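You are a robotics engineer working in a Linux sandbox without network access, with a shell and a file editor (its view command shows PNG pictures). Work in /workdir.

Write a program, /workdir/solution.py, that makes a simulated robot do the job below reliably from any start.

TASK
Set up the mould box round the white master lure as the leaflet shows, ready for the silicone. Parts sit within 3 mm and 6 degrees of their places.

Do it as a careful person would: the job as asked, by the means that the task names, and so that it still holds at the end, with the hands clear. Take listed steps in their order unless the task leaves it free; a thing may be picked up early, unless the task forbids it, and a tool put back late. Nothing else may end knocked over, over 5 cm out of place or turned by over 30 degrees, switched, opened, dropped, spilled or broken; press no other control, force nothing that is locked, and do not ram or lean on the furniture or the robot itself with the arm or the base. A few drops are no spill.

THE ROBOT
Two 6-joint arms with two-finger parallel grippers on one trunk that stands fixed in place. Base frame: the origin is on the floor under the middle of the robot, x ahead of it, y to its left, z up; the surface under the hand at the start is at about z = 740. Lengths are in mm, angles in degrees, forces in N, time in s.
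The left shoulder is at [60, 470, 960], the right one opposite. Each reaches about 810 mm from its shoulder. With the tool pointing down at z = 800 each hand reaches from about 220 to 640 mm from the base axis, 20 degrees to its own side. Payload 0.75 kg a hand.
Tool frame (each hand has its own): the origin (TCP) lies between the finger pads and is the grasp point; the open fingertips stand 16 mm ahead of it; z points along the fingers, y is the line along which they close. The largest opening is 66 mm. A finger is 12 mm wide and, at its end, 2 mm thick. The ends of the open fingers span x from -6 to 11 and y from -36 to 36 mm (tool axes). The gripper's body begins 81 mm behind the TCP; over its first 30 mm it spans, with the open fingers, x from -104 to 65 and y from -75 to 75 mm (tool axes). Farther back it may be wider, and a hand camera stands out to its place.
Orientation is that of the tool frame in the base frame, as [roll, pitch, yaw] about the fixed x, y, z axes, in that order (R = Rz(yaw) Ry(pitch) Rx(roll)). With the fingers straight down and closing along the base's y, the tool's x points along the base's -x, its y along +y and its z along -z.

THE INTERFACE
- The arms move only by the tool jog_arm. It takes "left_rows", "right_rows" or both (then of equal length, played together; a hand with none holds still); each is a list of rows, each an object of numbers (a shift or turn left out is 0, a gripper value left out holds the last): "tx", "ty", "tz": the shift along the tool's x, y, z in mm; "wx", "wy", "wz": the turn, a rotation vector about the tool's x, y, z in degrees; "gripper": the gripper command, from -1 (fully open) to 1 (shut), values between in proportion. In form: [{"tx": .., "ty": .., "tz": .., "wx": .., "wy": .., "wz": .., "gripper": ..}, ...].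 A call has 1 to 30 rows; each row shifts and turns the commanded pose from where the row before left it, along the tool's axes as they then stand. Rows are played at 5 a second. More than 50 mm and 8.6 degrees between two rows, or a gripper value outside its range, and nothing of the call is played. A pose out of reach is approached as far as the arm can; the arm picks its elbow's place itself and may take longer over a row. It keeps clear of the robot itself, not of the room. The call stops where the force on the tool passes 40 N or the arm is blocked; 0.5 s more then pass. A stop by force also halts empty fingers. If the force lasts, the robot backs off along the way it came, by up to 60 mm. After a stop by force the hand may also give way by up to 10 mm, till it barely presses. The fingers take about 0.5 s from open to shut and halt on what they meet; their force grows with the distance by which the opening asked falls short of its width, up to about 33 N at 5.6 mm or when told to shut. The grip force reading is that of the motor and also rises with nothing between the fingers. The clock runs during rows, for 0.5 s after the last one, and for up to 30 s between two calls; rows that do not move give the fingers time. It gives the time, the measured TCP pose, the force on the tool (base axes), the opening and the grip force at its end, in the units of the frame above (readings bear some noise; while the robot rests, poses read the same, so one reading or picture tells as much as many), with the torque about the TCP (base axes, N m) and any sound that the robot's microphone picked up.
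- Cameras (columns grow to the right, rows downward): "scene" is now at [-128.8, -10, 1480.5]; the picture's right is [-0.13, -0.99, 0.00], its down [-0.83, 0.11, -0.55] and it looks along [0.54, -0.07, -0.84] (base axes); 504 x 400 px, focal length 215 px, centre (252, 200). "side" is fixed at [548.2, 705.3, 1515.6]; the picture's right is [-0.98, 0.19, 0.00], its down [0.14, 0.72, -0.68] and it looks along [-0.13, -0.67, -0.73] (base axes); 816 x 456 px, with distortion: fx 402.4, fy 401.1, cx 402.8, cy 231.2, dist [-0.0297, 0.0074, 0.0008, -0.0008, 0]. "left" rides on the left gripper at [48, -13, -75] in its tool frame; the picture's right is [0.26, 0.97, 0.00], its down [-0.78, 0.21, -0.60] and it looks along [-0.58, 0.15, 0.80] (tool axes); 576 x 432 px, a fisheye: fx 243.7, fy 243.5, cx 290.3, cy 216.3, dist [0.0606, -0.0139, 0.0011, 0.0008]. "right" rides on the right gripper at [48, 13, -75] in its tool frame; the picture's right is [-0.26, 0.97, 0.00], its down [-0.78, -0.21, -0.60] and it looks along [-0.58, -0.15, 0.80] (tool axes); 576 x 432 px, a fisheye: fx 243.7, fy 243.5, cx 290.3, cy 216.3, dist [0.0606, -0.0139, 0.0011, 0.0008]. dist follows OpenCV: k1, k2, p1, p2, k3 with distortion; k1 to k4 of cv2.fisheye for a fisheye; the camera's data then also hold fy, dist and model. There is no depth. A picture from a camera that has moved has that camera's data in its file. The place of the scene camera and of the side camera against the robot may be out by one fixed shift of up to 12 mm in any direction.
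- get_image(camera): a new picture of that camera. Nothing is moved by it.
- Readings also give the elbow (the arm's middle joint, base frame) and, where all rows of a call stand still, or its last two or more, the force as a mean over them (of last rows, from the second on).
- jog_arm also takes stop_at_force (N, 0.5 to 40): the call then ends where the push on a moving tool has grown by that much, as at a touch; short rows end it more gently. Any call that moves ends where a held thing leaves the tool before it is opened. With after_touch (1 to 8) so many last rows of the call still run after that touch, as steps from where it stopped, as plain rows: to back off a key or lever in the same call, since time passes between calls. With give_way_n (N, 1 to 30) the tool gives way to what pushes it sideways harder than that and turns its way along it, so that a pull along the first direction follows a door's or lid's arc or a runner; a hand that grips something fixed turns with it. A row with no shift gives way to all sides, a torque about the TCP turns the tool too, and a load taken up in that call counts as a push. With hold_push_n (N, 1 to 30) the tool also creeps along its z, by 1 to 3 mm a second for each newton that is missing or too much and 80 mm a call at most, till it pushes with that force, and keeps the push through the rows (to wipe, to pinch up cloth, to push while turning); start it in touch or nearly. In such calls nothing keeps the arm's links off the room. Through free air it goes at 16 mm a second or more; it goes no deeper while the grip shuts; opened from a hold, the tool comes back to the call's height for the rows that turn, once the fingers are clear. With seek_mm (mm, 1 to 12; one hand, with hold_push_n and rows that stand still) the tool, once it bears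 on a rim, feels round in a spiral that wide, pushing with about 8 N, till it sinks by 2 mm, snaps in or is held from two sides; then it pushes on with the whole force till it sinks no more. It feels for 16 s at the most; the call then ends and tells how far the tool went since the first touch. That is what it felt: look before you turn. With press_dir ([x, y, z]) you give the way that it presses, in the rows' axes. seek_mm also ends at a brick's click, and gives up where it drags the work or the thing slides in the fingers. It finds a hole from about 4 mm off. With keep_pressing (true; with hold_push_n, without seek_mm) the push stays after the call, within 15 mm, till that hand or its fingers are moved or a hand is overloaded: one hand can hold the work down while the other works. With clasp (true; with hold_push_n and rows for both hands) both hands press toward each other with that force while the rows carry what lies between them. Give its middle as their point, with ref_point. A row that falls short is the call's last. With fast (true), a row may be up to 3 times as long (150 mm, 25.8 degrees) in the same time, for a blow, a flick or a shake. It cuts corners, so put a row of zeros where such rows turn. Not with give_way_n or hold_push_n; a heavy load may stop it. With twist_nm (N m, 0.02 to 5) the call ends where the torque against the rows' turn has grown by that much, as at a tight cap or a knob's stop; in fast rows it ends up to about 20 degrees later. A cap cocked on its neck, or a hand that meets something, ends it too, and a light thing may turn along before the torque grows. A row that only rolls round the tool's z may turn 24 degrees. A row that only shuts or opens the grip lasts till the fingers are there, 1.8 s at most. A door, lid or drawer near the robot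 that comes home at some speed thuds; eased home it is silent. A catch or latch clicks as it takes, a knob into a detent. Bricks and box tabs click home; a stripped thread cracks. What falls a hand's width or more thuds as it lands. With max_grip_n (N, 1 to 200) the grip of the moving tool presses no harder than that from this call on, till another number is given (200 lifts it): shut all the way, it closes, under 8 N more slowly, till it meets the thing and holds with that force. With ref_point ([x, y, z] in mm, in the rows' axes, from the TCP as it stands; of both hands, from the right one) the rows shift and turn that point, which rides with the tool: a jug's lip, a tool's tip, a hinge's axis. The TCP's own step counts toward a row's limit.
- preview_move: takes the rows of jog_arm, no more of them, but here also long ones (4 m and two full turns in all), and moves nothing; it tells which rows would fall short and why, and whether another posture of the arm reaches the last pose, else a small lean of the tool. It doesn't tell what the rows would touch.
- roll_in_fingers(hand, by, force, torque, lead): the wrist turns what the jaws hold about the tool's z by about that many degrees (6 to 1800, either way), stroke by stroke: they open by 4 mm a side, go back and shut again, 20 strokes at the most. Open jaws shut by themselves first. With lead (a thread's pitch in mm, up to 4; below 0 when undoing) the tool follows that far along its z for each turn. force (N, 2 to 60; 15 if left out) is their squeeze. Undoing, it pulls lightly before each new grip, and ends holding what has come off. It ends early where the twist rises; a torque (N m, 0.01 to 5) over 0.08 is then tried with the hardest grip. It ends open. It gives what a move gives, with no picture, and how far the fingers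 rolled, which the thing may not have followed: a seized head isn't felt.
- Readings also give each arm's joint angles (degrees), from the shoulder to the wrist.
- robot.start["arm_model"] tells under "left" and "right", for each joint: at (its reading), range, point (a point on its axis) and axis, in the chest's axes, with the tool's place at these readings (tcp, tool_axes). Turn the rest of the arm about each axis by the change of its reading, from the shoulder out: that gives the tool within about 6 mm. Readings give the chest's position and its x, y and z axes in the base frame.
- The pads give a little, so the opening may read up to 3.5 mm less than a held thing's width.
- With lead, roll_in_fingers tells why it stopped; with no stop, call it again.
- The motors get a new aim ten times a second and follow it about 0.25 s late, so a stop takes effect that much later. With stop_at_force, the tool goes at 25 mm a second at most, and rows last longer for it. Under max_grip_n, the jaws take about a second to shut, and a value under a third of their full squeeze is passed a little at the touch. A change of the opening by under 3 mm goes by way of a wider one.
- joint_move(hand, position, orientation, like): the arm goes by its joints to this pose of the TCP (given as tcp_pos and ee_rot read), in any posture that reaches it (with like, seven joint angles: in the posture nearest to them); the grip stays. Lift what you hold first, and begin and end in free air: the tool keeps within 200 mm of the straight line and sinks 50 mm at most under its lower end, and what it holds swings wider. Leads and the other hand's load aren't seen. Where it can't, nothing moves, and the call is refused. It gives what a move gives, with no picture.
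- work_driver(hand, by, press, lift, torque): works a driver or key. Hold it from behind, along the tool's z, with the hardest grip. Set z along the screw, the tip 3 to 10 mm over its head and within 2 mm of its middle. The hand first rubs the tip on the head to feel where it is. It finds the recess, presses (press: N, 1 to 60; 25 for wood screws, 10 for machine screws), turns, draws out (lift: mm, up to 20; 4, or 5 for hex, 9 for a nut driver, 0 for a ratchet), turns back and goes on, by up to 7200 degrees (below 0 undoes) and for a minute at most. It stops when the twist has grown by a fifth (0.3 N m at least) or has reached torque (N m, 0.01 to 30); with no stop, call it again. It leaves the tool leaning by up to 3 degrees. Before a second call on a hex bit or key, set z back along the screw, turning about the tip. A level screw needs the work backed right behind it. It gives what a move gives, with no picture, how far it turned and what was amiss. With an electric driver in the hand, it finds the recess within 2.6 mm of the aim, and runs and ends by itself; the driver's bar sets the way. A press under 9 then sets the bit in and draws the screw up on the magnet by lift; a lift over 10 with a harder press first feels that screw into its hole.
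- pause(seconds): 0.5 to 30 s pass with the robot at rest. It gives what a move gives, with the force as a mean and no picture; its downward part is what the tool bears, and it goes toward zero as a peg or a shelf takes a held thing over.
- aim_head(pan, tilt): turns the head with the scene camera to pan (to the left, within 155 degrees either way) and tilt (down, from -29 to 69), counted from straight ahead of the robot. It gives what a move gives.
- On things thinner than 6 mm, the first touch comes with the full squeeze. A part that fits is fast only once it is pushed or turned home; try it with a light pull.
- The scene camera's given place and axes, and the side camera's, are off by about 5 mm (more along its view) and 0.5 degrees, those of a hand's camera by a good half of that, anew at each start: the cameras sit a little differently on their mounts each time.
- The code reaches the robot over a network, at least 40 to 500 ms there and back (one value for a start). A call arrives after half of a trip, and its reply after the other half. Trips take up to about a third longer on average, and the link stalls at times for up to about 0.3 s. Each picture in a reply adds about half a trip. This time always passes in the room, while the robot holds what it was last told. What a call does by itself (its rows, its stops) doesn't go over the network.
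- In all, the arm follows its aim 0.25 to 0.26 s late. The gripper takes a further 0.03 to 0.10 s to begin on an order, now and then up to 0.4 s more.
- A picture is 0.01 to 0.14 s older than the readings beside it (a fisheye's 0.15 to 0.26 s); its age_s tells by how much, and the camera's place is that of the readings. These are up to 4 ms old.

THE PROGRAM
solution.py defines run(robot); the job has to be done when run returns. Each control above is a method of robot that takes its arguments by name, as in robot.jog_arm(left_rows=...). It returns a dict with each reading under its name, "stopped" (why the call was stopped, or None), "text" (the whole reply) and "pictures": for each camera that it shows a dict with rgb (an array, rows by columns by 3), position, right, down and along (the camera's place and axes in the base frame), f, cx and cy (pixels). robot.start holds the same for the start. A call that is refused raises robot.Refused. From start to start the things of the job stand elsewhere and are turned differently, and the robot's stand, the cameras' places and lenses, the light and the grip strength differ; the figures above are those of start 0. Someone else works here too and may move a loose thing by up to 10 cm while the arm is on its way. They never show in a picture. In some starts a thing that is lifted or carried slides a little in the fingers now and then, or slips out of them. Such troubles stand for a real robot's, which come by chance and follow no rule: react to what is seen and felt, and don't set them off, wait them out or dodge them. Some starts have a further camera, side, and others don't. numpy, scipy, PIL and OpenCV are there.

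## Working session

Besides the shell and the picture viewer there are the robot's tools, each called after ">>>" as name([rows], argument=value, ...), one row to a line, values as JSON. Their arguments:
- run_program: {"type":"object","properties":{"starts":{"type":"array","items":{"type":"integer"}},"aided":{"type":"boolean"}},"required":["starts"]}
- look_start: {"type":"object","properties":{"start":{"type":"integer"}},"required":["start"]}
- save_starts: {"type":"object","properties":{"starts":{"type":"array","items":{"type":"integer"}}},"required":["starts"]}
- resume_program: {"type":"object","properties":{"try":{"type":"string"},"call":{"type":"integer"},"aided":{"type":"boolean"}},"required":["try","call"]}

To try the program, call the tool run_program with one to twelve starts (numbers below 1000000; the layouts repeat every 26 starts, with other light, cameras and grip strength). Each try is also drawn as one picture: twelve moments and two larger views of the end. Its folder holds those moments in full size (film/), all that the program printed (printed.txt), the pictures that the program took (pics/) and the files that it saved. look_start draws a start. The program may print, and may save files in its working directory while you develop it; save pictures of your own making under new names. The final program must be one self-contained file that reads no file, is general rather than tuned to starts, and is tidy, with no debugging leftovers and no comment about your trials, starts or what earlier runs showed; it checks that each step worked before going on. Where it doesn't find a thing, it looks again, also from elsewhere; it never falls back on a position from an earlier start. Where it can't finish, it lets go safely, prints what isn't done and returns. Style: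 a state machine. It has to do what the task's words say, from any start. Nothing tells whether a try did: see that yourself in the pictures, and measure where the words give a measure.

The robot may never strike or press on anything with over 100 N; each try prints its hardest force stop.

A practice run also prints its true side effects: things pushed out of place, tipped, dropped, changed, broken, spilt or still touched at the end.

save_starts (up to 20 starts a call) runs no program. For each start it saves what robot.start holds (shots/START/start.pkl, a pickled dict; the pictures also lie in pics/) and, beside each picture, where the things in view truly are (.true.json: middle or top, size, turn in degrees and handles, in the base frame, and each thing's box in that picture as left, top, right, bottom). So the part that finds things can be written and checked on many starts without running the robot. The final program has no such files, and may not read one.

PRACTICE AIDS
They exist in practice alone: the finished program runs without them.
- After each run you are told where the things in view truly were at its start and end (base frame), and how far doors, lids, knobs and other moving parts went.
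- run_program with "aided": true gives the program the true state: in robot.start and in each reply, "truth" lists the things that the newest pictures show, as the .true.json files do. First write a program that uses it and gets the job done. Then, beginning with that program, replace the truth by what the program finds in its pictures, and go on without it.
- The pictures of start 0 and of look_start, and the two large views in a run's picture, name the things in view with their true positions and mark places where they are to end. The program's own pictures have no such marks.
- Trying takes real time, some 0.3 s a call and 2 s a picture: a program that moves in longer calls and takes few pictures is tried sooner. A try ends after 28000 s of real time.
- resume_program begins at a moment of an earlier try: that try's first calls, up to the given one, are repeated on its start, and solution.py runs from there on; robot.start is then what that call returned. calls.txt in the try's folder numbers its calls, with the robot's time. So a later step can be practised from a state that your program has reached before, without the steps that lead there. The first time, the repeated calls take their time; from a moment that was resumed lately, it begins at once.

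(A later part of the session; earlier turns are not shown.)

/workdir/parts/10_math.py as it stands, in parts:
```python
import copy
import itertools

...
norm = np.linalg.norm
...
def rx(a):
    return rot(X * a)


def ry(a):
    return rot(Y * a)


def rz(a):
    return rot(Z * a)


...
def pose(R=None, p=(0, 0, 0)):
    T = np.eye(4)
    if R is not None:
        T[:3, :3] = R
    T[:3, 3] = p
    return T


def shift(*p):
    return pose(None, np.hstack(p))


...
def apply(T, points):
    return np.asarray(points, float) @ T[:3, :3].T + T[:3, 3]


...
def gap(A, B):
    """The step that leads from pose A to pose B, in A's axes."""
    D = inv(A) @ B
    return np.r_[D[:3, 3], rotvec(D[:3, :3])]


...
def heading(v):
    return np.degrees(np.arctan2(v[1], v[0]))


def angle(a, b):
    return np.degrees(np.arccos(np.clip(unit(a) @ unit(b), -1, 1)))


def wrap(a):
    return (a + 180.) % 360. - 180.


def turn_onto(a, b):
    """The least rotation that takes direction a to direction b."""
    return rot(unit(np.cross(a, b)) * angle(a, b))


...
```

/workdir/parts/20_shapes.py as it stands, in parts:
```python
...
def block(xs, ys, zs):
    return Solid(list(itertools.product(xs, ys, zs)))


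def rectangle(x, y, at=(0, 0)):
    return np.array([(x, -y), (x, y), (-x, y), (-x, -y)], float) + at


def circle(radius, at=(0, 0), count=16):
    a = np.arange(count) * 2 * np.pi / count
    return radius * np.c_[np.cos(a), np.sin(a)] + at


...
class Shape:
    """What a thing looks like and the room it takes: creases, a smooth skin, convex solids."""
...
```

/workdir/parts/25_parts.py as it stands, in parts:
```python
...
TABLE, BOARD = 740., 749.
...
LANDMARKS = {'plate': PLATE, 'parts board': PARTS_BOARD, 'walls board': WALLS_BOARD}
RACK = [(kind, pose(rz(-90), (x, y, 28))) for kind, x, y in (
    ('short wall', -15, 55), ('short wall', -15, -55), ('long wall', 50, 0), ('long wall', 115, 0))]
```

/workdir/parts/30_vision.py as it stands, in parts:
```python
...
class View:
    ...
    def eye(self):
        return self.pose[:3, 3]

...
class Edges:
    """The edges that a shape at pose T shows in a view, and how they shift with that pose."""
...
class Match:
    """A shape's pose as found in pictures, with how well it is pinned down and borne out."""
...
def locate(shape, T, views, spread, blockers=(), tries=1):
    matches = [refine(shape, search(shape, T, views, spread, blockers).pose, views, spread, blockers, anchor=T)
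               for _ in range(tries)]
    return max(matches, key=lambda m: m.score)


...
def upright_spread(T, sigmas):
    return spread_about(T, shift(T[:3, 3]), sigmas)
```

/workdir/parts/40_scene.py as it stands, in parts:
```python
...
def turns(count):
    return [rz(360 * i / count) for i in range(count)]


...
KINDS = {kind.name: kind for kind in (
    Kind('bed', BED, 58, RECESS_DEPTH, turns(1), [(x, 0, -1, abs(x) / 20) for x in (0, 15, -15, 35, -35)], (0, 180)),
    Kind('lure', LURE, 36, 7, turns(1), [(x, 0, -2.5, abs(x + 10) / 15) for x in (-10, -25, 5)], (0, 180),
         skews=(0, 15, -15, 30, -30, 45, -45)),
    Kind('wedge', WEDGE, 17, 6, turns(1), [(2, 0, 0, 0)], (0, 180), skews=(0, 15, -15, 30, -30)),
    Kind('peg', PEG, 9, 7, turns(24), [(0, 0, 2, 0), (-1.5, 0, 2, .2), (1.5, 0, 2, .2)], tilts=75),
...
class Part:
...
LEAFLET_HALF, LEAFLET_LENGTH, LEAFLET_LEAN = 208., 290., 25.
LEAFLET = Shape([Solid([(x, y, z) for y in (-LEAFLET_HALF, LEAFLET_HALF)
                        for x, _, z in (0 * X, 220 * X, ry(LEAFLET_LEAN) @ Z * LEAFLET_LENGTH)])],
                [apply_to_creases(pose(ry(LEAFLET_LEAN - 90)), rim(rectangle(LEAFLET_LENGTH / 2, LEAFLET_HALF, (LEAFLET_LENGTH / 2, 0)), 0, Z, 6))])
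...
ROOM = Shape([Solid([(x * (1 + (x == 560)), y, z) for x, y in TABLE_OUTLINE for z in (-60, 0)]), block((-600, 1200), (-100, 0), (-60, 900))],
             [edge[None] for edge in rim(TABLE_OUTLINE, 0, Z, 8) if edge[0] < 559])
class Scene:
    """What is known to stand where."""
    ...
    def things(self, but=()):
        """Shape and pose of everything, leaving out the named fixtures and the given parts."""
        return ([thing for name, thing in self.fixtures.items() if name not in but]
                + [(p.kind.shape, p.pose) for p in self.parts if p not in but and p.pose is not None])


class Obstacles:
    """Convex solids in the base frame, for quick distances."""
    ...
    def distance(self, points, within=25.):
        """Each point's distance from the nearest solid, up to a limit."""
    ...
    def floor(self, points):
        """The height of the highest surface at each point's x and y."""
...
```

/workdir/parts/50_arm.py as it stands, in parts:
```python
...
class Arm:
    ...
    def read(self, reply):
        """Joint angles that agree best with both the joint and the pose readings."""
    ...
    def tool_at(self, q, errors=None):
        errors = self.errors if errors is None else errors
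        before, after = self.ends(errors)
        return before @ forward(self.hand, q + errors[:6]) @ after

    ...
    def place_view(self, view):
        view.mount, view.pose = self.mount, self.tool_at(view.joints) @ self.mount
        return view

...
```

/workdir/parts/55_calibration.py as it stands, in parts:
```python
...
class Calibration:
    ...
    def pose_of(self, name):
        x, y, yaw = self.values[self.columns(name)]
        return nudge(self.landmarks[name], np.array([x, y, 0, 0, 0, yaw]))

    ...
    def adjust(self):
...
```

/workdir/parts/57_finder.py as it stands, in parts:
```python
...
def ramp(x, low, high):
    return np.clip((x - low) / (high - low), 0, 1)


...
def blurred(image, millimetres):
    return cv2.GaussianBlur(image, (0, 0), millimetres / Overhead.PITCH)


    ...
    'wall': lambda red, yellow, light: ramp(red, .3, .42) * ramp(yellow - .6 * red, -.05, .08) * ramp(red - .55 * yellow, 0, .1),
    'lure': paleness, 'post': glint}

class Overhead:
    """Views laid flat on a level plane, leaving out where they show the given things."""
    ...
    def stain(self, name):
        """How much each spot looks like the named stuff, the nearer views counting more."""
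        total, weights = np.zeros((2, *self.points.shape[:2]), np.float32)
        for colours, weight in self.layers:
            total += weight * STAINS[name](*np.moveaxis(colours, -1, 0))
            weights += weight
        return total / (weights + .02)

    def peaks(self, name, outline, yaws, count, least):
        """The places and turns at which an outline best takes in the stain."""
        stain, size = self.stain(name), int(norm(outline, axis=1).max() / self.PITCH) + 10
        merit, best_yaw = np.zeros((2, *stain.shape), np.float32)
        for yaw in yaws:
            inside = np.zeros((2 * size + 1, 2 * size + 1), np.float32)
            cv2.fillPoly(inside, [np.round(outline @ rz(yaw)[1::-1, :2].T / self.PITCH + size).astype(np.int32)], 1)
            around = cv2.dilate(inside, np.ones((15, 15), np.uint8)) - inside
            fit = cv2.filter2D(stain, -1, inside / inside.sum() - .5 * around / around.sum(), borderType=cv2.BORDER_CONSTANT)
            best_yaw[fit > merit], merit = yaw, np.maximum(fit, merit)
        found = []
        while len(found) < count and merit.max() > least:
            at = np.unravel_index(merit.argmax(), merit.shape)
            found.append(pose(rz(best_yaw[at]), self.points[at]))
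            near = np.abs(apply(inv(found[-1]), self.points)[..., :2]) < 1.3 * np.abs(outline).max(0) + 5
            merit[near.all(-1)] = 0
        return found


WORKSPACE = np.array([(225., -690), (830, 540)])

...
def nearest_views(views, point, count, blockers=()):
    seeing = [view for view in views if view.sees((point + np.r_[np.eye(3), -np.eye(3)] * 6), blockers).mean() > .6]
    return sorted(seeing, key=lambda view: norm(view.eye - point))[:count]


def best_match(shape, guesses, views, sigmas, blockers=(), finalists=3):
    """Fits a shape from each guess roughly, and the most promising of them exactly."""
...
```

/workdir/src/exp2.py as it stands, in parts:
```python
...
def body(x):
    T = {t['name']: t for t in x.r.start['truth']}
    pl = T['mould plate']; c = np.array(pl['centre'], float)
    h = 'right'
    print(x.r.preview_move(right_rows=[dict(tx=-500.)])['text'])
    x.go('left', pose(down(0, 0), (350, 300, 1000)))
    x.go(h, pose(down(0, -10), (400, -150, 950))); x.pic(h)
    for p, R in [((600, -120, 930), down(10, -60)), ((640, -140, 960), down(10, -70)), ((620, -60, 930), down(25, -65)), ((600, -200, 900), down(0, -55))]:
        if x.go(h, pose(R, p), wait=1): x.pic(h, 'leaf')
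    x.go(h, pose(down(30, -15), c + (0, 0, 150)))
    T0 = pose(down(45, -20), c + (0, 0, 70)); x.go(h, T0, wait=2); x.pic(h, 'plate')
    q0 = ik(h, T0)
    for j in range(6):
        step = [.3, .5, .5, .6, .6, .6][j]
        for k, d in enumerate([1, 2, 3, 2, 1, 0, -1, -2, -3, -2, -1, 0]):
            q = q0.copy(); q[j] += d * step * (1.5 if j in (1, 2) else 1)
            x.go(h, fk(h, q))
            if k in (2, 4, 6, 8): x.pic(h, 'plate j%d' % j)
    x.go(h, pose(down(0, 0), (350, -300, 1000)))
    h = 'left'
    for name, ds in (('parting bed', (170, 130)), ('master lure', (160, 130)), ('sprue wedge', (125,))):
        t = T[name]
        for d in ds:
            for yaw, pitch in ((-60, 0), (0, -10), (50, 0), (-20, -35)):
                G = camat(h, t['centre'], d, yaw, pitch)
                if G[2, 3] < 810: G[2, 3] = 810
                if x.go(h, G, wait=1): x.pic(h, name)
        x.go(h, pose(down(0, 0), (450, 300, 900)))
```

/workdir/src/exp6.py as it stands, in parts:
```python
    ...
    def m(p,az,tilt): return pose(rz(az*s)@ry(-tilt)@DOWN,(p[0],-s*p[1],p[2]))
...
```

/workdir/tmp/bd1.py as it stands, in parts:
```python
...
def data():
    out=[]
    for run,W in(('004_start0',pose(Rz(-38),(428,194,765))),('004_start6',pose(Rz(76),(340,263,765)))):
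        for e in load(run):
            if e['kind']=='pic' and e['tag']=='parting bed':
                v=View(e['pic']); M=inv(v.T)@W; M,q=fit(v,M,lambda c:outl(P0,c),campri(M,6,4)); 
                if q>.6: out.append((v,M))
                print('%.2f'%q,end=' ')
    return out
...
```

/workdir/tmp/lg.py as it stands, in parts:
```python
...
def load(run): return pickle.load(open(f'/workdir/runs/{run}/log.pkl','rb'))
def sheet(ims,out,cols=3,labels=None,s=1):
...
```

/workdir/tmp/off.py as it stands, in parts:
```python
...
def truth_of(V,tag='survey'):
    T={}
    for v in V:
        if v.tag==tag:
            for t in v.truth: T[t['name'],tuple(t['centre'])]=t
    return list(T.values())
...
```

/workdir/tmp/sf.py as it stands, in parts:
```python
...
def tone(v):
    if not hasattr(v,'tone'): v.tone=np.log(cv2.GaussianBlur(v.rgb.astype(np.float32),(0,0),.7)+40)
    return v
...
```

```bash
cd /workdir && python3 - <<'E'
p='parts/57_finder.py'; s=open(p).read()
s=s.rstrip()+'''


def find_surroundings(scene, views):
    """Adds the table with the wall at its right end, and the leaflet that stands behind the plate."""
    blockers = scene.things()
    corners = [shift(x, y, TABLE) for x in (240, 290) for y in (-710, -660, -610)]
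    scene.fixtures['room'] = ROOM, best_match(ROOM, corners, views, (20, 20, 0, 0, 0, .7), blockers).pose
    plate = scene.fixtures['plate'][1]
    feet = [pose(rz(yaw), (plate[0, 3] + x, plate[1, 3] + y, TABLE))
            for x in (170, 230, 290, 350) for y in range(-160, 200, 80) for yaw in (-8, 8)]
    facing = sorted(views, key=lambda view: -Edges(view, LEAFLET, feet[15]).count)[:6]
    scene.fixtures['leaflet'] = LEAFLET, best_match(LEAFLET, feet, facing, (22, 28, 0, 0, 0, 5), blockers, 5).pose


def lying(count):
    return [R @ ry(90) for R in turns(2 * count)[:count]]


Look = collections.namedtuple('Look', 'stain height outline yaws attitudes least')
HALF_TURN = range(0, 180, 5)
LOOKS = {'bed': Look('bed', 16, rectangle(100, 29), HALF_TURN, turns(2), .3),
         'lure': Look('lure', 12, circle(1) * (72, 17), HALF_TURN, turns(2), .3),
         'wedge': Look('wedge', 12, circle(11), [0], turns(12), .3),
         'peg': Look('peg', 12, circle(5), [0], turns(1) + lying(6), .3),
         'post': Look('post', 25, circle(13), [0], turns(12)[:3] + lying(8), .3),
         'long wall': Look('wall', 35, rectangle(97, 10), HALF_TURN, turns(1) + [rx(90)], .3),
         'short wall': Look('wall', 35, rectangle(26, 10), HALF_TURN, turns(1) + [rx(90)], .3)}


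def rest_on(ground, kind, T):
    """The pose let down onto the ground, and whether the ground is level under it."""
    points = apply(T, kind.cloud)
    floors = np.maximum(ground.floor(points), TABLE)
    return shift(0, 0, floors.mean() - points[:, 2].min()) @ T, np.ptp(floors) < 1


def fit_resting(scene, kind, guesses, views, doubt, but=()):
    """The best fit of a part that rests near one of the guessed poses."""
    blockers = scene.things(but)
    ground = Obstacles(blockers)
    views = nearest_views(views, guesses[0][:3, 3], 4, blockers)
    if not views:
        return Match(guesses[0])
    turn = min(12, 80 * doubt / kind.shape.radius)
    rested = [rest_on(ground, kind, T) for T in guesses]
    lean = 0 if all(level for _, level in rested) else 4
    match = best_match(kind.shape, [T for T, _ in rested], views, (doubt, doubt, .5 + lean, .5 + lean, .5 + lean, turn), blockers)
    T, level = rest_on(ground, kind, match.pose)
    if level:
        upright = max(np.r_[np.eye(3), -np.eye(3)] @ T[:3, :3].T, key=lambda axis: axis[2])
        T = rest_on(ground, kind, pose(turn_onto(upright, Z) @ T[:3, :3], T[:3, 3]))[0]
    lean = (2 if kind.name == 'lure' else .3) if level else 5
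    return locate(kind.shape, T if level else match.pose, views, upright_spread(T, (2, 2, .6 if level else 2, lean, lean, 3)), blockers)


def find_parts(scene, kind, views, count, low=WORKSPACE[0], high=WORKSPACE[1]):
    """Matches for up to so many parts of a kind that the scene does not hold yet, the best first."""
    look = LOOKS[kind.name]
    known = scene.things(['room', 'parts board', 'walls board'] + ['plate'] * (look.stain not in ('lure', 'post')))
    spots = Overhead(views, low, high, TABLE + look.height, known).peaks(look.stain, look.outline, look.yaws, 2 * count + 3, .08)
    matches = [fit_resting(scene, kind, [T @ pose(R) for R in look.attitudes], views, 5) for T in spots]
    found = []
    for match in sorted(matches, key=lambda m: -m.score):
        if match.score > look.least and all(norm((match.pose - other.pose)[:2, 3]) > kind.width for other in found):
            found.append(match)
    return found[:count + 2]


'''
open(p,'w').write(s)
p='parts/10_math.py'; s=open(p).read()
s=s.replace('import copy\n','import collections\nimport copy\n'); open(p,'w').write(s)
E
cat > tmp/t3.py <<'E'
from off import *
from sf import tone
def loadboot(s):
    A,V,C=pickle.load(open('boot%d.pkl'%s,'rb')); S=[tone(v) for v in V if v.tag=='survey']
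    t=[t for t in truth_of(V) if 'plate' in t['name']][0]; P=C.pose_of('plate'); yaw=heading(P[:,0])-wrap(2*(heading(P[:,0])-t['yaw']))/2
    C.landmarks['plate']=pose(rz(yaw),(*t['centre'][:2],P[2,3])); C.values[30:33]=0; C.prior[30:33]=.3
    for i in range(8): C.adjust()
    C.sightings=[x for x in C.sightings if norm(gap(C.pose_of(x[2]),x[0].tool_at(x[1])@x[3]))<4]
    for i in range(4): C.adjust()
    for v in V: v.arm.place_view(v)
    sc=Scene(); sc.fixtures={n:(LANDMARKS[n],C.pose_of(n)) for n in LANDMARKS}; sc.parts=[Part(k,C.pose_of('walls board')@T) for k,T in RACK]
    return A,V,S,C,sc
def mosaic(S,items,z=749):
    o=Overhead(S,*WORKSPACE,z); w=np.array([w for _,w in o.layers]); im=np.take_along_axis(np.array([c[...,2]+c[...,1]*.7 for c,_ in o.layers]),w.argmax(0)[None],0)[0]
    im=cv2.cvtColor(np.clip(170+im*110,0,255).astype(np.uint8),cv2.COLOR_GRAY2RGB)
    for sh,T in items:
        P=apply(T,np.vstack([sh.creases[:,:3],sh.skin[::5,:3]]))
        for p in P[P[:,2]<765]: cv2.circle(im,tuple(((p[:2]-WORKSPACE[0])/1.5)[::-1].round().astype(int)),1,(255,0,0),-1)
    return im[::-1,::-1]
if __name__=='__main__':
  ims=[]
  for s in (1,2,3,4,5,10,11,14,16,18,20,22):
    A,V,S,C,sc=loadboot(s); t0=time.time(); find_surroundings(sc,S); R,L=sc.fixtures['room'][1],sc.fixtures['leaflet'][1]
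    print(s,'%.1fs'%(time.time()-t0),R[:2,3],'%.1f'%heading(R[:,0]),L[:2,3],'%.1f'%heading(L[:,0])); ims.append(mosaic(S,[sc.fixtures['room'],sc.fixtures['leaflet']]))
    pickle.dump(sc.fixtures,open('fix%d.pkl'%s,'wb'))
  sheet(ims,'a.png',3,s=.62)
E
cd tmp && python3 t3.py
```

```text
1 3.7s [ 296.44 -694.45] -0.1 [728.43 -76.44] -15.5
2 4.0s [ 245.83 -644.19] -0.2 [685.97 -54.04] -6.8
3 4.0s [ 247.84 -646.44] 0.1 [664.72 -47.74] -7.1
4 3.8s [ 301.04 -697.42] 0.3 [743.68 -75.11] -13.3
5 3.9s [ 249.24 -647.36] 0.2 [698.6  -55.01] 8.1
10 4.0s [ 243.74 -645.03] -0.3 [680.99 -56.82] 1.9
11 3.9s [ 247.54 -646.56] 0.1 [842.35 -79.78] 5.8
14 4.2s [ 298.14 -646.79] 0.0 [705.71  -9.25] -0.4
16 3.8s [ 247.72 -645.02] 0.1 [692.49 -39.69] 2.7
18 3.7s [ 249.53 -646.96] 0.3 [ 910.04 -131.19] -6.1
20 4.3s [ 248.49 -746.05] 0.1 [ 638.27 -221.04] -0.8
22 4.4s [ 348.74 -687.09] -0.1 [794.17 -87.64] -0.9
```

View /workdir/tmp/a.png

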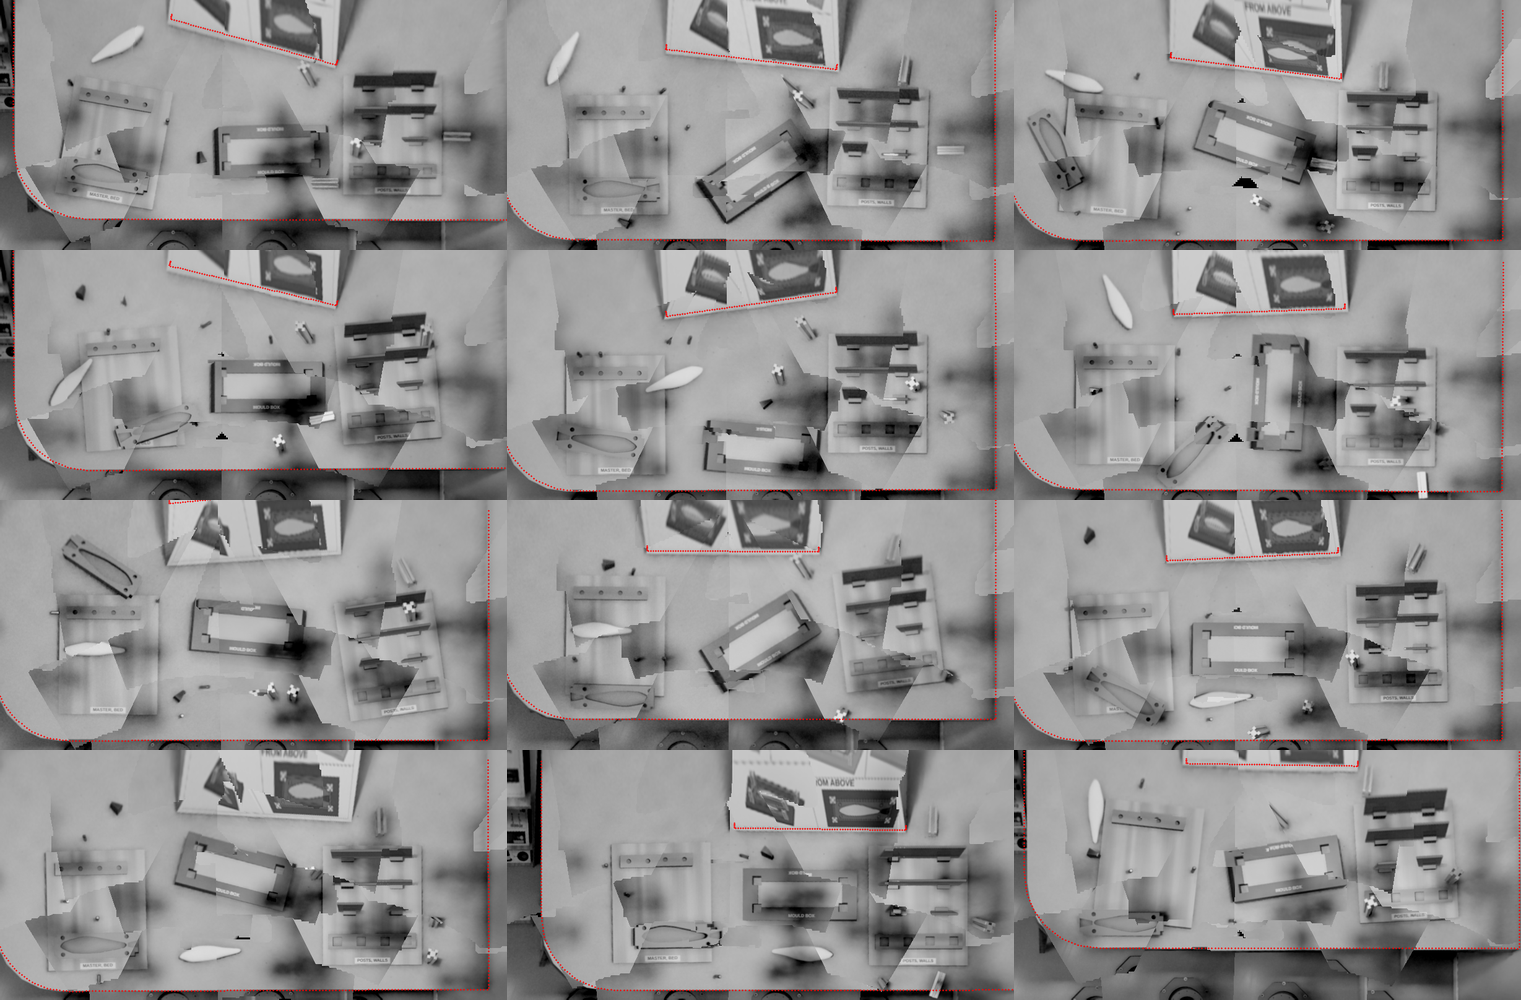

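```bash
cd /workdir && python3 - <<'E'
p='parts/57_finder.py'; s=open(p).read()
a=s.index("    corners = [shift(x, y, TABLE)"); b=s.index("def lying(")
s=s[:a]+'''    corners = [shift(x, y, TABLE) for x in range(220, 400, 50) for y in range(-770, -580, 50)]
    scene.fixtures['room'] = ROOM, best_match(ROOM, corners, views, (20, 20, 0, 0, 0, .7), blockers).pose
    behind = scene.fixtures['plate'][1][:2, 3] + np.array([(80, -450), (450, 450)])
    for T in Overhead(views, *behind, BOARD, blockers).peaks('print', rectangle(50, LEAFLET_HALF), range(-24, 25, 4), 1, .02):
        feet = [shift(0, 0, TABLE - BOARD) @ T @ shift(x, y, 0) for x in (-90, -70, -50) for y in (-25, 25)]
        facing = sorted(views, key=lambda view: -Edges(view, LEAFLET, feet[2]).count)[:6]
        scene.fixtures['leaflet'] = LEAFLET, best_match(LEAFLET, feet, facing, (10, 20, 0, 0, 0, 4), blockers, 4).pose


'''+s[b:]
s=s.replace("    'lure': paleness, 'post': glint}","    'print': lambda red, yellow, light: ramp(np.abs(light - blurred(light, 18)), .04, .16),\n    'lure': paleness, 'post': glint}")
s=s.replace("WORKSPACE = np.array([(225., -690), (830, 540)])","WORKSPACE = np.array([(225., -720), (870, 560)])")
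open(p,'w').write(s)
p='parts/40_scene.py'; s=open(p).read()
s=s.replace("for x, _, z in (0 * X, 220 * X, ry(LEAFLET_LEAN) @ Z * LEAFLET_LENGTH)])]","for x, _, z in (0 * X, 220 * X, ry(LEAFLET_LEAN) @ Z * LEAFLET_LENGTH)])]")
open(p,'w').write(s)
E
cat > tmp/t4.py <<'E'
from t3 import *
NAMES=dict(bed='parting bed',lure='master lure',wedge='sprue wedge',peg='brass key peg',post='grooved corner post')
def report(k,M,T):
    out=[]; left=[t for t in T if t['name']==NAMES[k]]
    for m in M:
        t=min(left,key=lambda t:norm(m.pose[:3,3]-t['centre']),default=None)
        if t and norm(m.pose[:3,3]-t['centre'])<20:
            left.remove(t); e=norm(m.pose[:3,3]-t['centre']); tl=angle(m.pose[:3,2],Z); dy=wrap(heading(m.pose[:,0])-t['yaw'])
            bad=e>3.5 or abs(tl-t['tilt'])>5 or (k in('bed','lure','wedge') and abs(dy)>6)
            out.append('%.2f'%m.score+('(e%.0f t%.0f/%d y%.0f)'%(e,tl,t['tilt'],dy) if bad else ''))
        else: out.append('FALSE%.2f@%d,%d'%(m.score,*m.pose[:2,3]))
    return k+' '+' '.join(out+['MISS%s/%d'%(t['centre'],t['tilt']) for t in left])
if __name__=='__main__':
  for s in [int(a) for a in sys.argv[1:]]:
    A,V,S,C,sc=loadboot(s); T=truth_of(V); t0=time.time(); find_surroundings(sc,S); L=sc.fixtures['leaflet'][1]; txt=[]
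    for k,n in(('bed',1),('lure',1),('wedge',1),('peg',4),('post',4)):
        M=find_parts(sc,KINDS[k],S,n); txt.append(report(k,M,T)); sc.parts+=[Part(k,m.pose) for m in M[:n]]
    print(s,'%.0fs'%(time.time()-t0),L[:2,3].round(),'%.0f'%heading(L[:,0]),' | '.join(txt),flush=True)
E
cd tmp && (OMP_NUM_THREADS=1 python3 t4.py 1 2 3 4 5 10 > o1 2>&1 & OMP_NUM_THREADS=1 python3 t4.py 11 14 16 18 20 22 > o2 2>&1; wait; cat o1 o2)
```

```text
1 28s [728. -76.] -15 bed 0.82 | lure 0.94 | wedge 0.81 | peg 0.89 0.89 0.78 0.78 | post 0.71 0.70 FALSE0.60@347,273 FALSE0.54@351,302 FALSE0.49@499,-542 FALSE0.43@381,-273 MISS[459.0, -323.0, 780.0]/0 MISS[386.0, -252.0, 753.0]/90
2 25s [685. -61.] -7 bed 0.89 FALSE0.37@370,134 | lure 0.98 FALSE0.43@653,-192 FALSE0.36@266,217 | wedge 0.73 FALSE0.52@316,259 | peg 0.84 0.81 0.76 0.68 | post 0.78 FALSE0.63@337,-350 FALSE0.51@319,278 FALSE0.51@336,-383 FALSE0.48@339,-322 FALSE0.48@465,-511 MISS[610.0, -154.0, 771.0]/0 MISS[659.0, -424.0, 750.0]/90 MISS[467.0, -534.0, 750.0]/90
3 25s [665. -52.] -7 bed 0.59(e2 t6/6 y180) | lure 0.96 FALSE0.38@264,-184 FALSE0.35@467,-228 | wedge 0.79 | peg 0.86 0.75 0.75 0.64(e8 t2/0 y-115) | post 0.77 0.71 FALSE0.69@612,-355 0.69(e17 t89/90 y6) FALSE0.54@329,-375 FALSE0.52@330,-341 MISS[642.0, -354.0, 750.0]/90
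4 25s [744. -75.] -13 bed 0.92 | lure 0.96 FALSE0.35@254,108 | wedge 0.69 FALSE0.41@710,343 | peg 0.83 0.82 0.82 0.77 | post 0.83 0.76 0.68 FALSE0.42@796,518 FALSE0.35@612,533 FALSE0.34@238,-110 MISS[594.0, -491.0, 780.0]/0
5 25s [699. -55.] 8 bed 0.92 | lure 0.93 FALSE0.56@265,-185 FALSE0.48@264,-104 | wedge 0.87 | peg 0.84 0.83 0.81 0.76(e4 t2/0 y-178) | post 0.76 0.72 0.71 FALSE0.54@346,-340 FALSE0.51@294,285 FALSE0.48@345,-385 MISS[496.0, -449.0, 780.0]/0
10 25s [681. -65.] 2 bed 0.82 | lure 0.99(e4 t4/2 y-1) | wedge 0.83 | peg 0.81 0.78 0.77 0.75 | post 0.77 0.69(e4 t90/90 y125) 0.66 FALSE0.57@319,280 FALSE0.55@318,256 FALSE0.50@315,-375 MISS[467.0, -405.0, 780.0]/0
11 27s [693. -81.] 5 bed 0.83 | lure 0.86 FALSE0.32@631,330 FALSE0.31@264,165 | wedge 0.80 | peg 0.90 0.85 0.85 0.82 | post 0.71 0.69 FALSE0.60@319,273 FALSE0.50@238,147 FALSE0.44@319,252 FALSE0.43@237,173 MISS[654.0, -444.0, 750.0]/90 MISS[546.0, -456.0, 780.0]/0
14 27s [706.  -9.] -0 bed 0.89 | lure 0.92 FALSE0.51@314,368 | wedge 0.78 | peg 0.88 0.85 0.74 0.69 | post 0.79 0.68 0.54(e14 t4/0 y176) FALSE0.47@381,-377 FALSE0.45@306,68 FALSE0.33@645,558 MISS[708.0, -395.0, 750.0]/90
16 26s [694. -46.] 2 bed 0.94 | lure 0.91 FALSE0.31@265,-157 | wedge 0.77 | peg 0.96 0.95 0.85 0.84 | post 0.82 FALSE0.70@347,-386 0.60(e7 t90/90 y-168) FALSE0.58@656,-427 0.53(e5 t0/0 y162) FALSE0.45@320,302 MISS[431.0, -287.0, 780.0]/0
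18 25s [ 673. -108.] -2 bed 0.87 | lure 0.82 FALSE0.37@266,-164 FALSE0.34@655,26 | wedge 0.65 | peg 0.93 0.89 0.84 0.78 FALSE0.37@300,301 | post 0.80 0.78 FALSE0.62@318,-371 FALSE0.50@306,307 FALSE0.43@237,145 FALSE0.42@238,-96 MISS[527.0, -226.0, 771.0]/0 MISS[653.0, -383.0, 750.0]/90
20 26s [ 638. -221.] -1 bed 0.91 | lure 0.84 FALSE0.31@616,-71 FALSE0.30@267,-149 | wedge 0.86 | peg 0.98 0.89 0.89 0.87 FALSE0.48@609,555 FALSE0.45@606,563 | post FALSE0.61@324,163 FALSE0.51@419,-620 FALSE0.47@239,-135 FALSE0.47@323,188 FALSE0.46@239,-175 FALSE0.44@239,142 MISS[411.0, -600.0, 771.0]/0 MISS[265.0, -371.0, 771.0]/0 MISS[653.0, -494.0, 750.0]/90 MISS[261.0, -504.0, 750.0]/90
22 26s [794. -88.] -1 bed 0.66(e4 t10/12 y-0) | lure 0.78(e8 t2/2 y1) FALSE0.32@365,309 | wedge 0.68(e5 t9/24 y6) | peg 0.83(e6 t0/0 y138) 0.70(e4 t0/0 y-94) 0.64(e4 t0/0 y175) 0.47(e8 t0/0 y-72) | post 0.79 0.77 0.76 FALSE0.61@426,-430 FALSE0.59@423,-401 FALSE0.39@839,531 MISS[751.0, -320.0, 750.0]/90
```

```bash
cd /workdir/tmp && cat > t5.py <<'E'
from t4 import *
ims=[]
for s in (2,16,20):
    A,V,S,C,sc=loadboot(s); sc.fixtures=pickle.load(open('fix%d.pkl'%s,'rb')); T=truth_of(V)
    for z in (755,795):
        o=Overhead(S,(225,-700),(800,0),z,[sc.fixtures['plate'],sc.fixtures['leaflet']]); st=o.stain('post'); im=cv2.cvtColor((st*255).astype(np.uint8),cv2.COLOR_GRAY2RGB)
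        for t in T:
            if 'post' in t['name']: cv2.circle(im,(int((t['centre'][1]+700)/1.5),int((t['centre'][0]-225)/1.5)),24,(255,0,0) if t['tilt']<9 else (0,255,0),1)
        ims.append(im[::-1,::-1])
sheet(ims[::2]+ims[1::2],'a.png',3)
E
python3 t5.py
```

```text
(no output)
```

View /workdir/tmp/a.png

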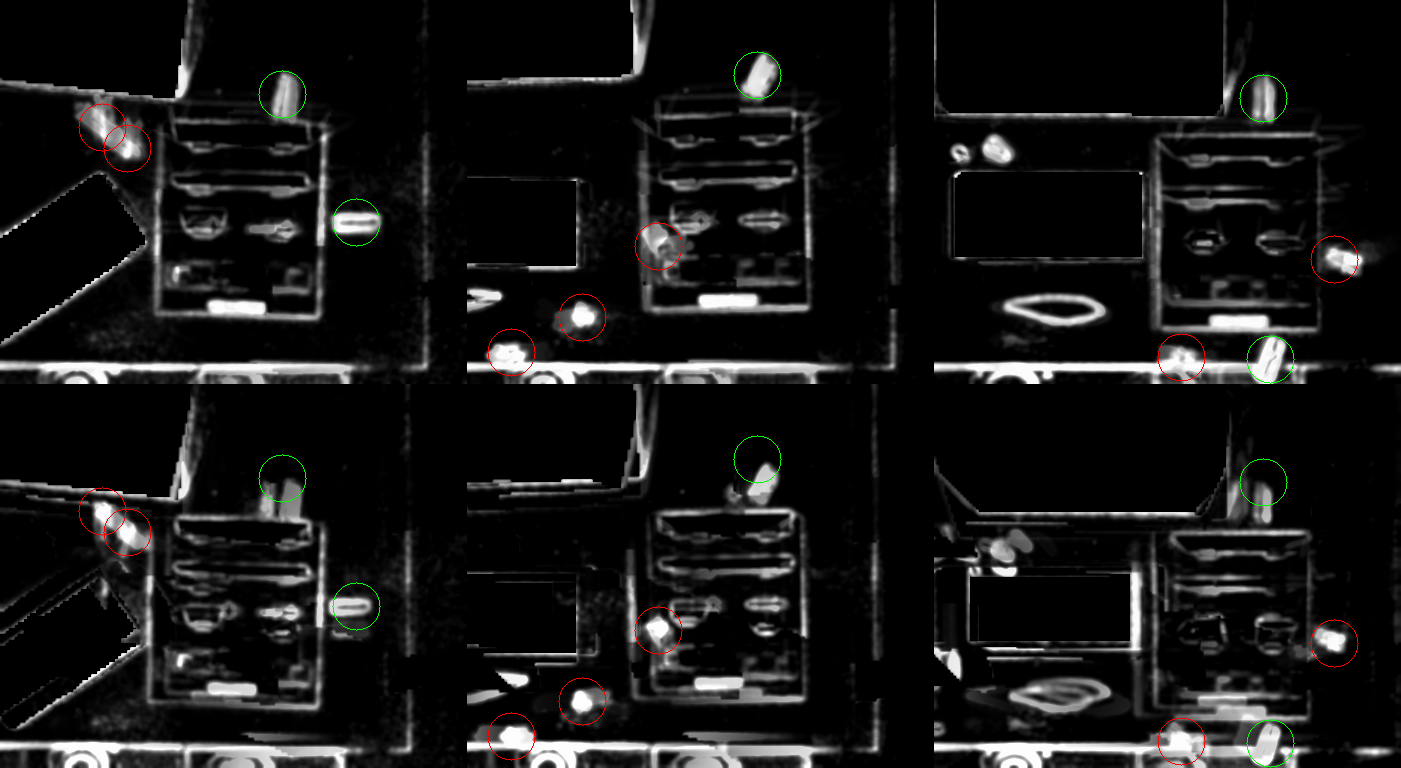

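```bash
cd /workdir && python3 - <<'E'
p='parts/57_finder.py'; s=open(p).read()
a=s.index("def lying("); b=s.index("def rest_on(")
s=s[:a]+'''Look = collections.namedtuple('Look', 'stain height outline yaws attitudes')
HALF_TURN = range(0, 180, 6)
LOOKS = {'bed': [Look('bed', 18, rectangle(100, 29), HALF_TURN, turns(2))],
         'lure': [Look('lure', 12, circle(1) * (72, 17), HALF_TURN, turns(2))],
         'wedge': [Look('wedge', 12, circle(11), [0], turns(12) + [R @ rx(s * 100) for R in turns(8) for s in (1, -1)])],
         'peg': [Look('peg', 13, circle(5), [0], turns(1) + [R @ ry(90) for R in turns(10)])],
         'post': [Look('post', 58, circle(12), [0], turns(16)[:4]), Look('post', 17, rectangle(31, 11), HALF_TURN, [ry(90)])],
         'long wall': [Look('wall', 40, rectangle(97, 8), HALF_TURN, turns(1)), Look('wall', 8, rectangle(97, 25), HALF_TURN, [rx(90)])],
         'short wall': [Look('wall', 40, rectangle(26, 8), HALF_TURN, turns(1)), Look('wall', 8, rectangle(26, 25), HALF_TURN, [rx(90)])]}
LABEL = Shape([block((-141, -112), (-46, 46), (-9, 1))])


'''+s[b:]
a=s.index("def find_parts(")
s=s[:a]+'''def find_parts(scene, kind, views, count, low=WORKSPACE[0], high=WORKSPACE[1]):
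    """Matches for up to so many parts of a kind that the scene does not hold yet, the best first."""
    table, matches = Obstacles([scene.fixtures['room']]), []
    for look in LOOKS[kind.name]:
        known = scene.things(['room', *LANDMARKS] + [part for part in scene.parts if 'wall' in part.kind.name != look.stain == 'post'])
        if look.stain in ('lure', 'post'):
            known += [scene.fixtures['plate']] + [(LABEL, scene.fixtures[name][1]) for name in ('parts board', 'walls board')]
        overhead = Overhead(views, low, high, TABLE + look.height, known)
        on_table = (table.floor(overhead.points.reshape(-1, 3)).round() == TABLE).reshape(overhead.points.shape[:2])
        allowed = cv2.erode(on_table.astype(np.uint8), np.ones((9, 9), np.uint8))
        for T in overhead.peaks(look.stain, look.outline, look.yaws, count + 3, .08, allowed):
            matches.append(fit_resting(scene, kind, [T @ pose(R) for R in look.attitudes], views, 4))
    found = []
    for match in sorted(matches, key=lambda m: -m.score):
        taken = Obstacles([(kind.shape, other.pose) for other in found]) if found else None
        if match.score > .3 and not (taken and taken.distance(apply(match.pose, kind.cloud * .6)).min() < 0):
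            found.append(match)
    return found[:count + 2]


'''
s=s.replace("def peaks(self, name, outline, yaws, count, least):","def peaks(self, name, outline, yaws, count, least, allowed=1):")
s=s.replace("borderType=cv2.BORDER_CONSTANT)\n","borderType=cv2.BORDER_CONSTANT) * allowed\n")
open(p,'w').write(s)
E
cd tmp && (OMP_NUM_THREADS=1 python3 t4.py 1 2 3 4 5 10 > o1 2>&1 & OMP_NUM_THREADS=1 python3 t4.py 11 14 16 18 20 22 > o2 2>&1; wait; cat o1 o2 | sed 's/\[.*\] [-0-9]* bed.*| wedge/ wedge/')
```

```text
1 27s  wedge 0.80 | peg 0.90 0.90 0.78 0.78 | post 0.78 0.70 0.67 0.56(e6 t90/90 y-29) FALSE0.53@748,512 FALSE0.50@652,511
2 23s  wedge 0.71 | peg 0.83 0.80 0.76 0.74 | post 0.81 0.78 0.58 0.58(e16 t90/90 y-180) FALSE0.44@241,145 FALSE0.41@630,559
3 21s  wedge 0.77 | peg 0.90 0.76 0.71 0.63(e8 t3/0 y-104) | post 0.77 0.76(e10 t90/90 y-178) 0.67 0.61 FALSE0.37@424,-160 FALSE0.36@629,558
4 27s  wedge 0.69 | peg 0.83 0.83 0.82 0.81 | post 0.85 0.77 0.76 0.67 FALSE0.46@771,513
5 26s  wedge 0.87 | peg 0.85 0.84 0.83 0.77 | post 0.80 0.76 0.72 0.71 FALSE0.40@625,559 FALSE0.37@238,113
10 21s  wedge 0.84 | peg 0.79 0.78 0.77 0.74 | post FALSE0.78@421,-477 0.77 0.69 0.68(e4 t90/90 y123) FALSE0.50@693,148 FALSE0.39@631,556 MISS[313.0, -216.0, 771.0]/0
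11 26s  wedge 0.80 | peg 0.91 0.85(e8 t90/0 y-26) 0.85 0.82 | post 0.81 0.76 0.69 0.59 FALSE0.51@751,-287 FALSE0.44@652,558
14 25s  wedge 0.72 | peg 0.87 0.85 0.75 0.70 | post 0.79 0.68 0.64 FALSE0.35@647,557 FALSE0.31@306,267 FALSE0.30@576,558 MISS[708.0, -395.0, 750.0]/90
16 24s  wedge 0.78 | peg 0.96 0.95 0.84 0.78(e4 t2/0 y85) | post 0.84 0.79 0.79 0.61(e8 t90/90 y-163) FALSE0.55@715,168 FALSE0.36@631,560
18 25s  wedge 0.65 | peg 0.93 0.88 0.84 0.78 FALSE0.41@292,292 | post 0.80 0.79 0.78 0.64 FALSE0.56@708,-319 FALSE0.39@625,559
20 22s  wedge 0.86 | peg 0.98 0.89 0.89 0.86 | post 0.85 0.69 0.69 0.66 FALSE0.33@238,-281 FALSE0.32@237,-110
22 25s  wedge 0.59(e5 t101/24 y6) | peg 0.82(e6 t0/0 y160) 0.70(e4 t0/0 y-99) 0.62(e4 t0/0 y-169) 0.49(e8 t0/0 y-56) | post 0.82 0.77 0.77 FALSE0.38@629,513 MISS[751.0, -320.0, 750.0]/90
```

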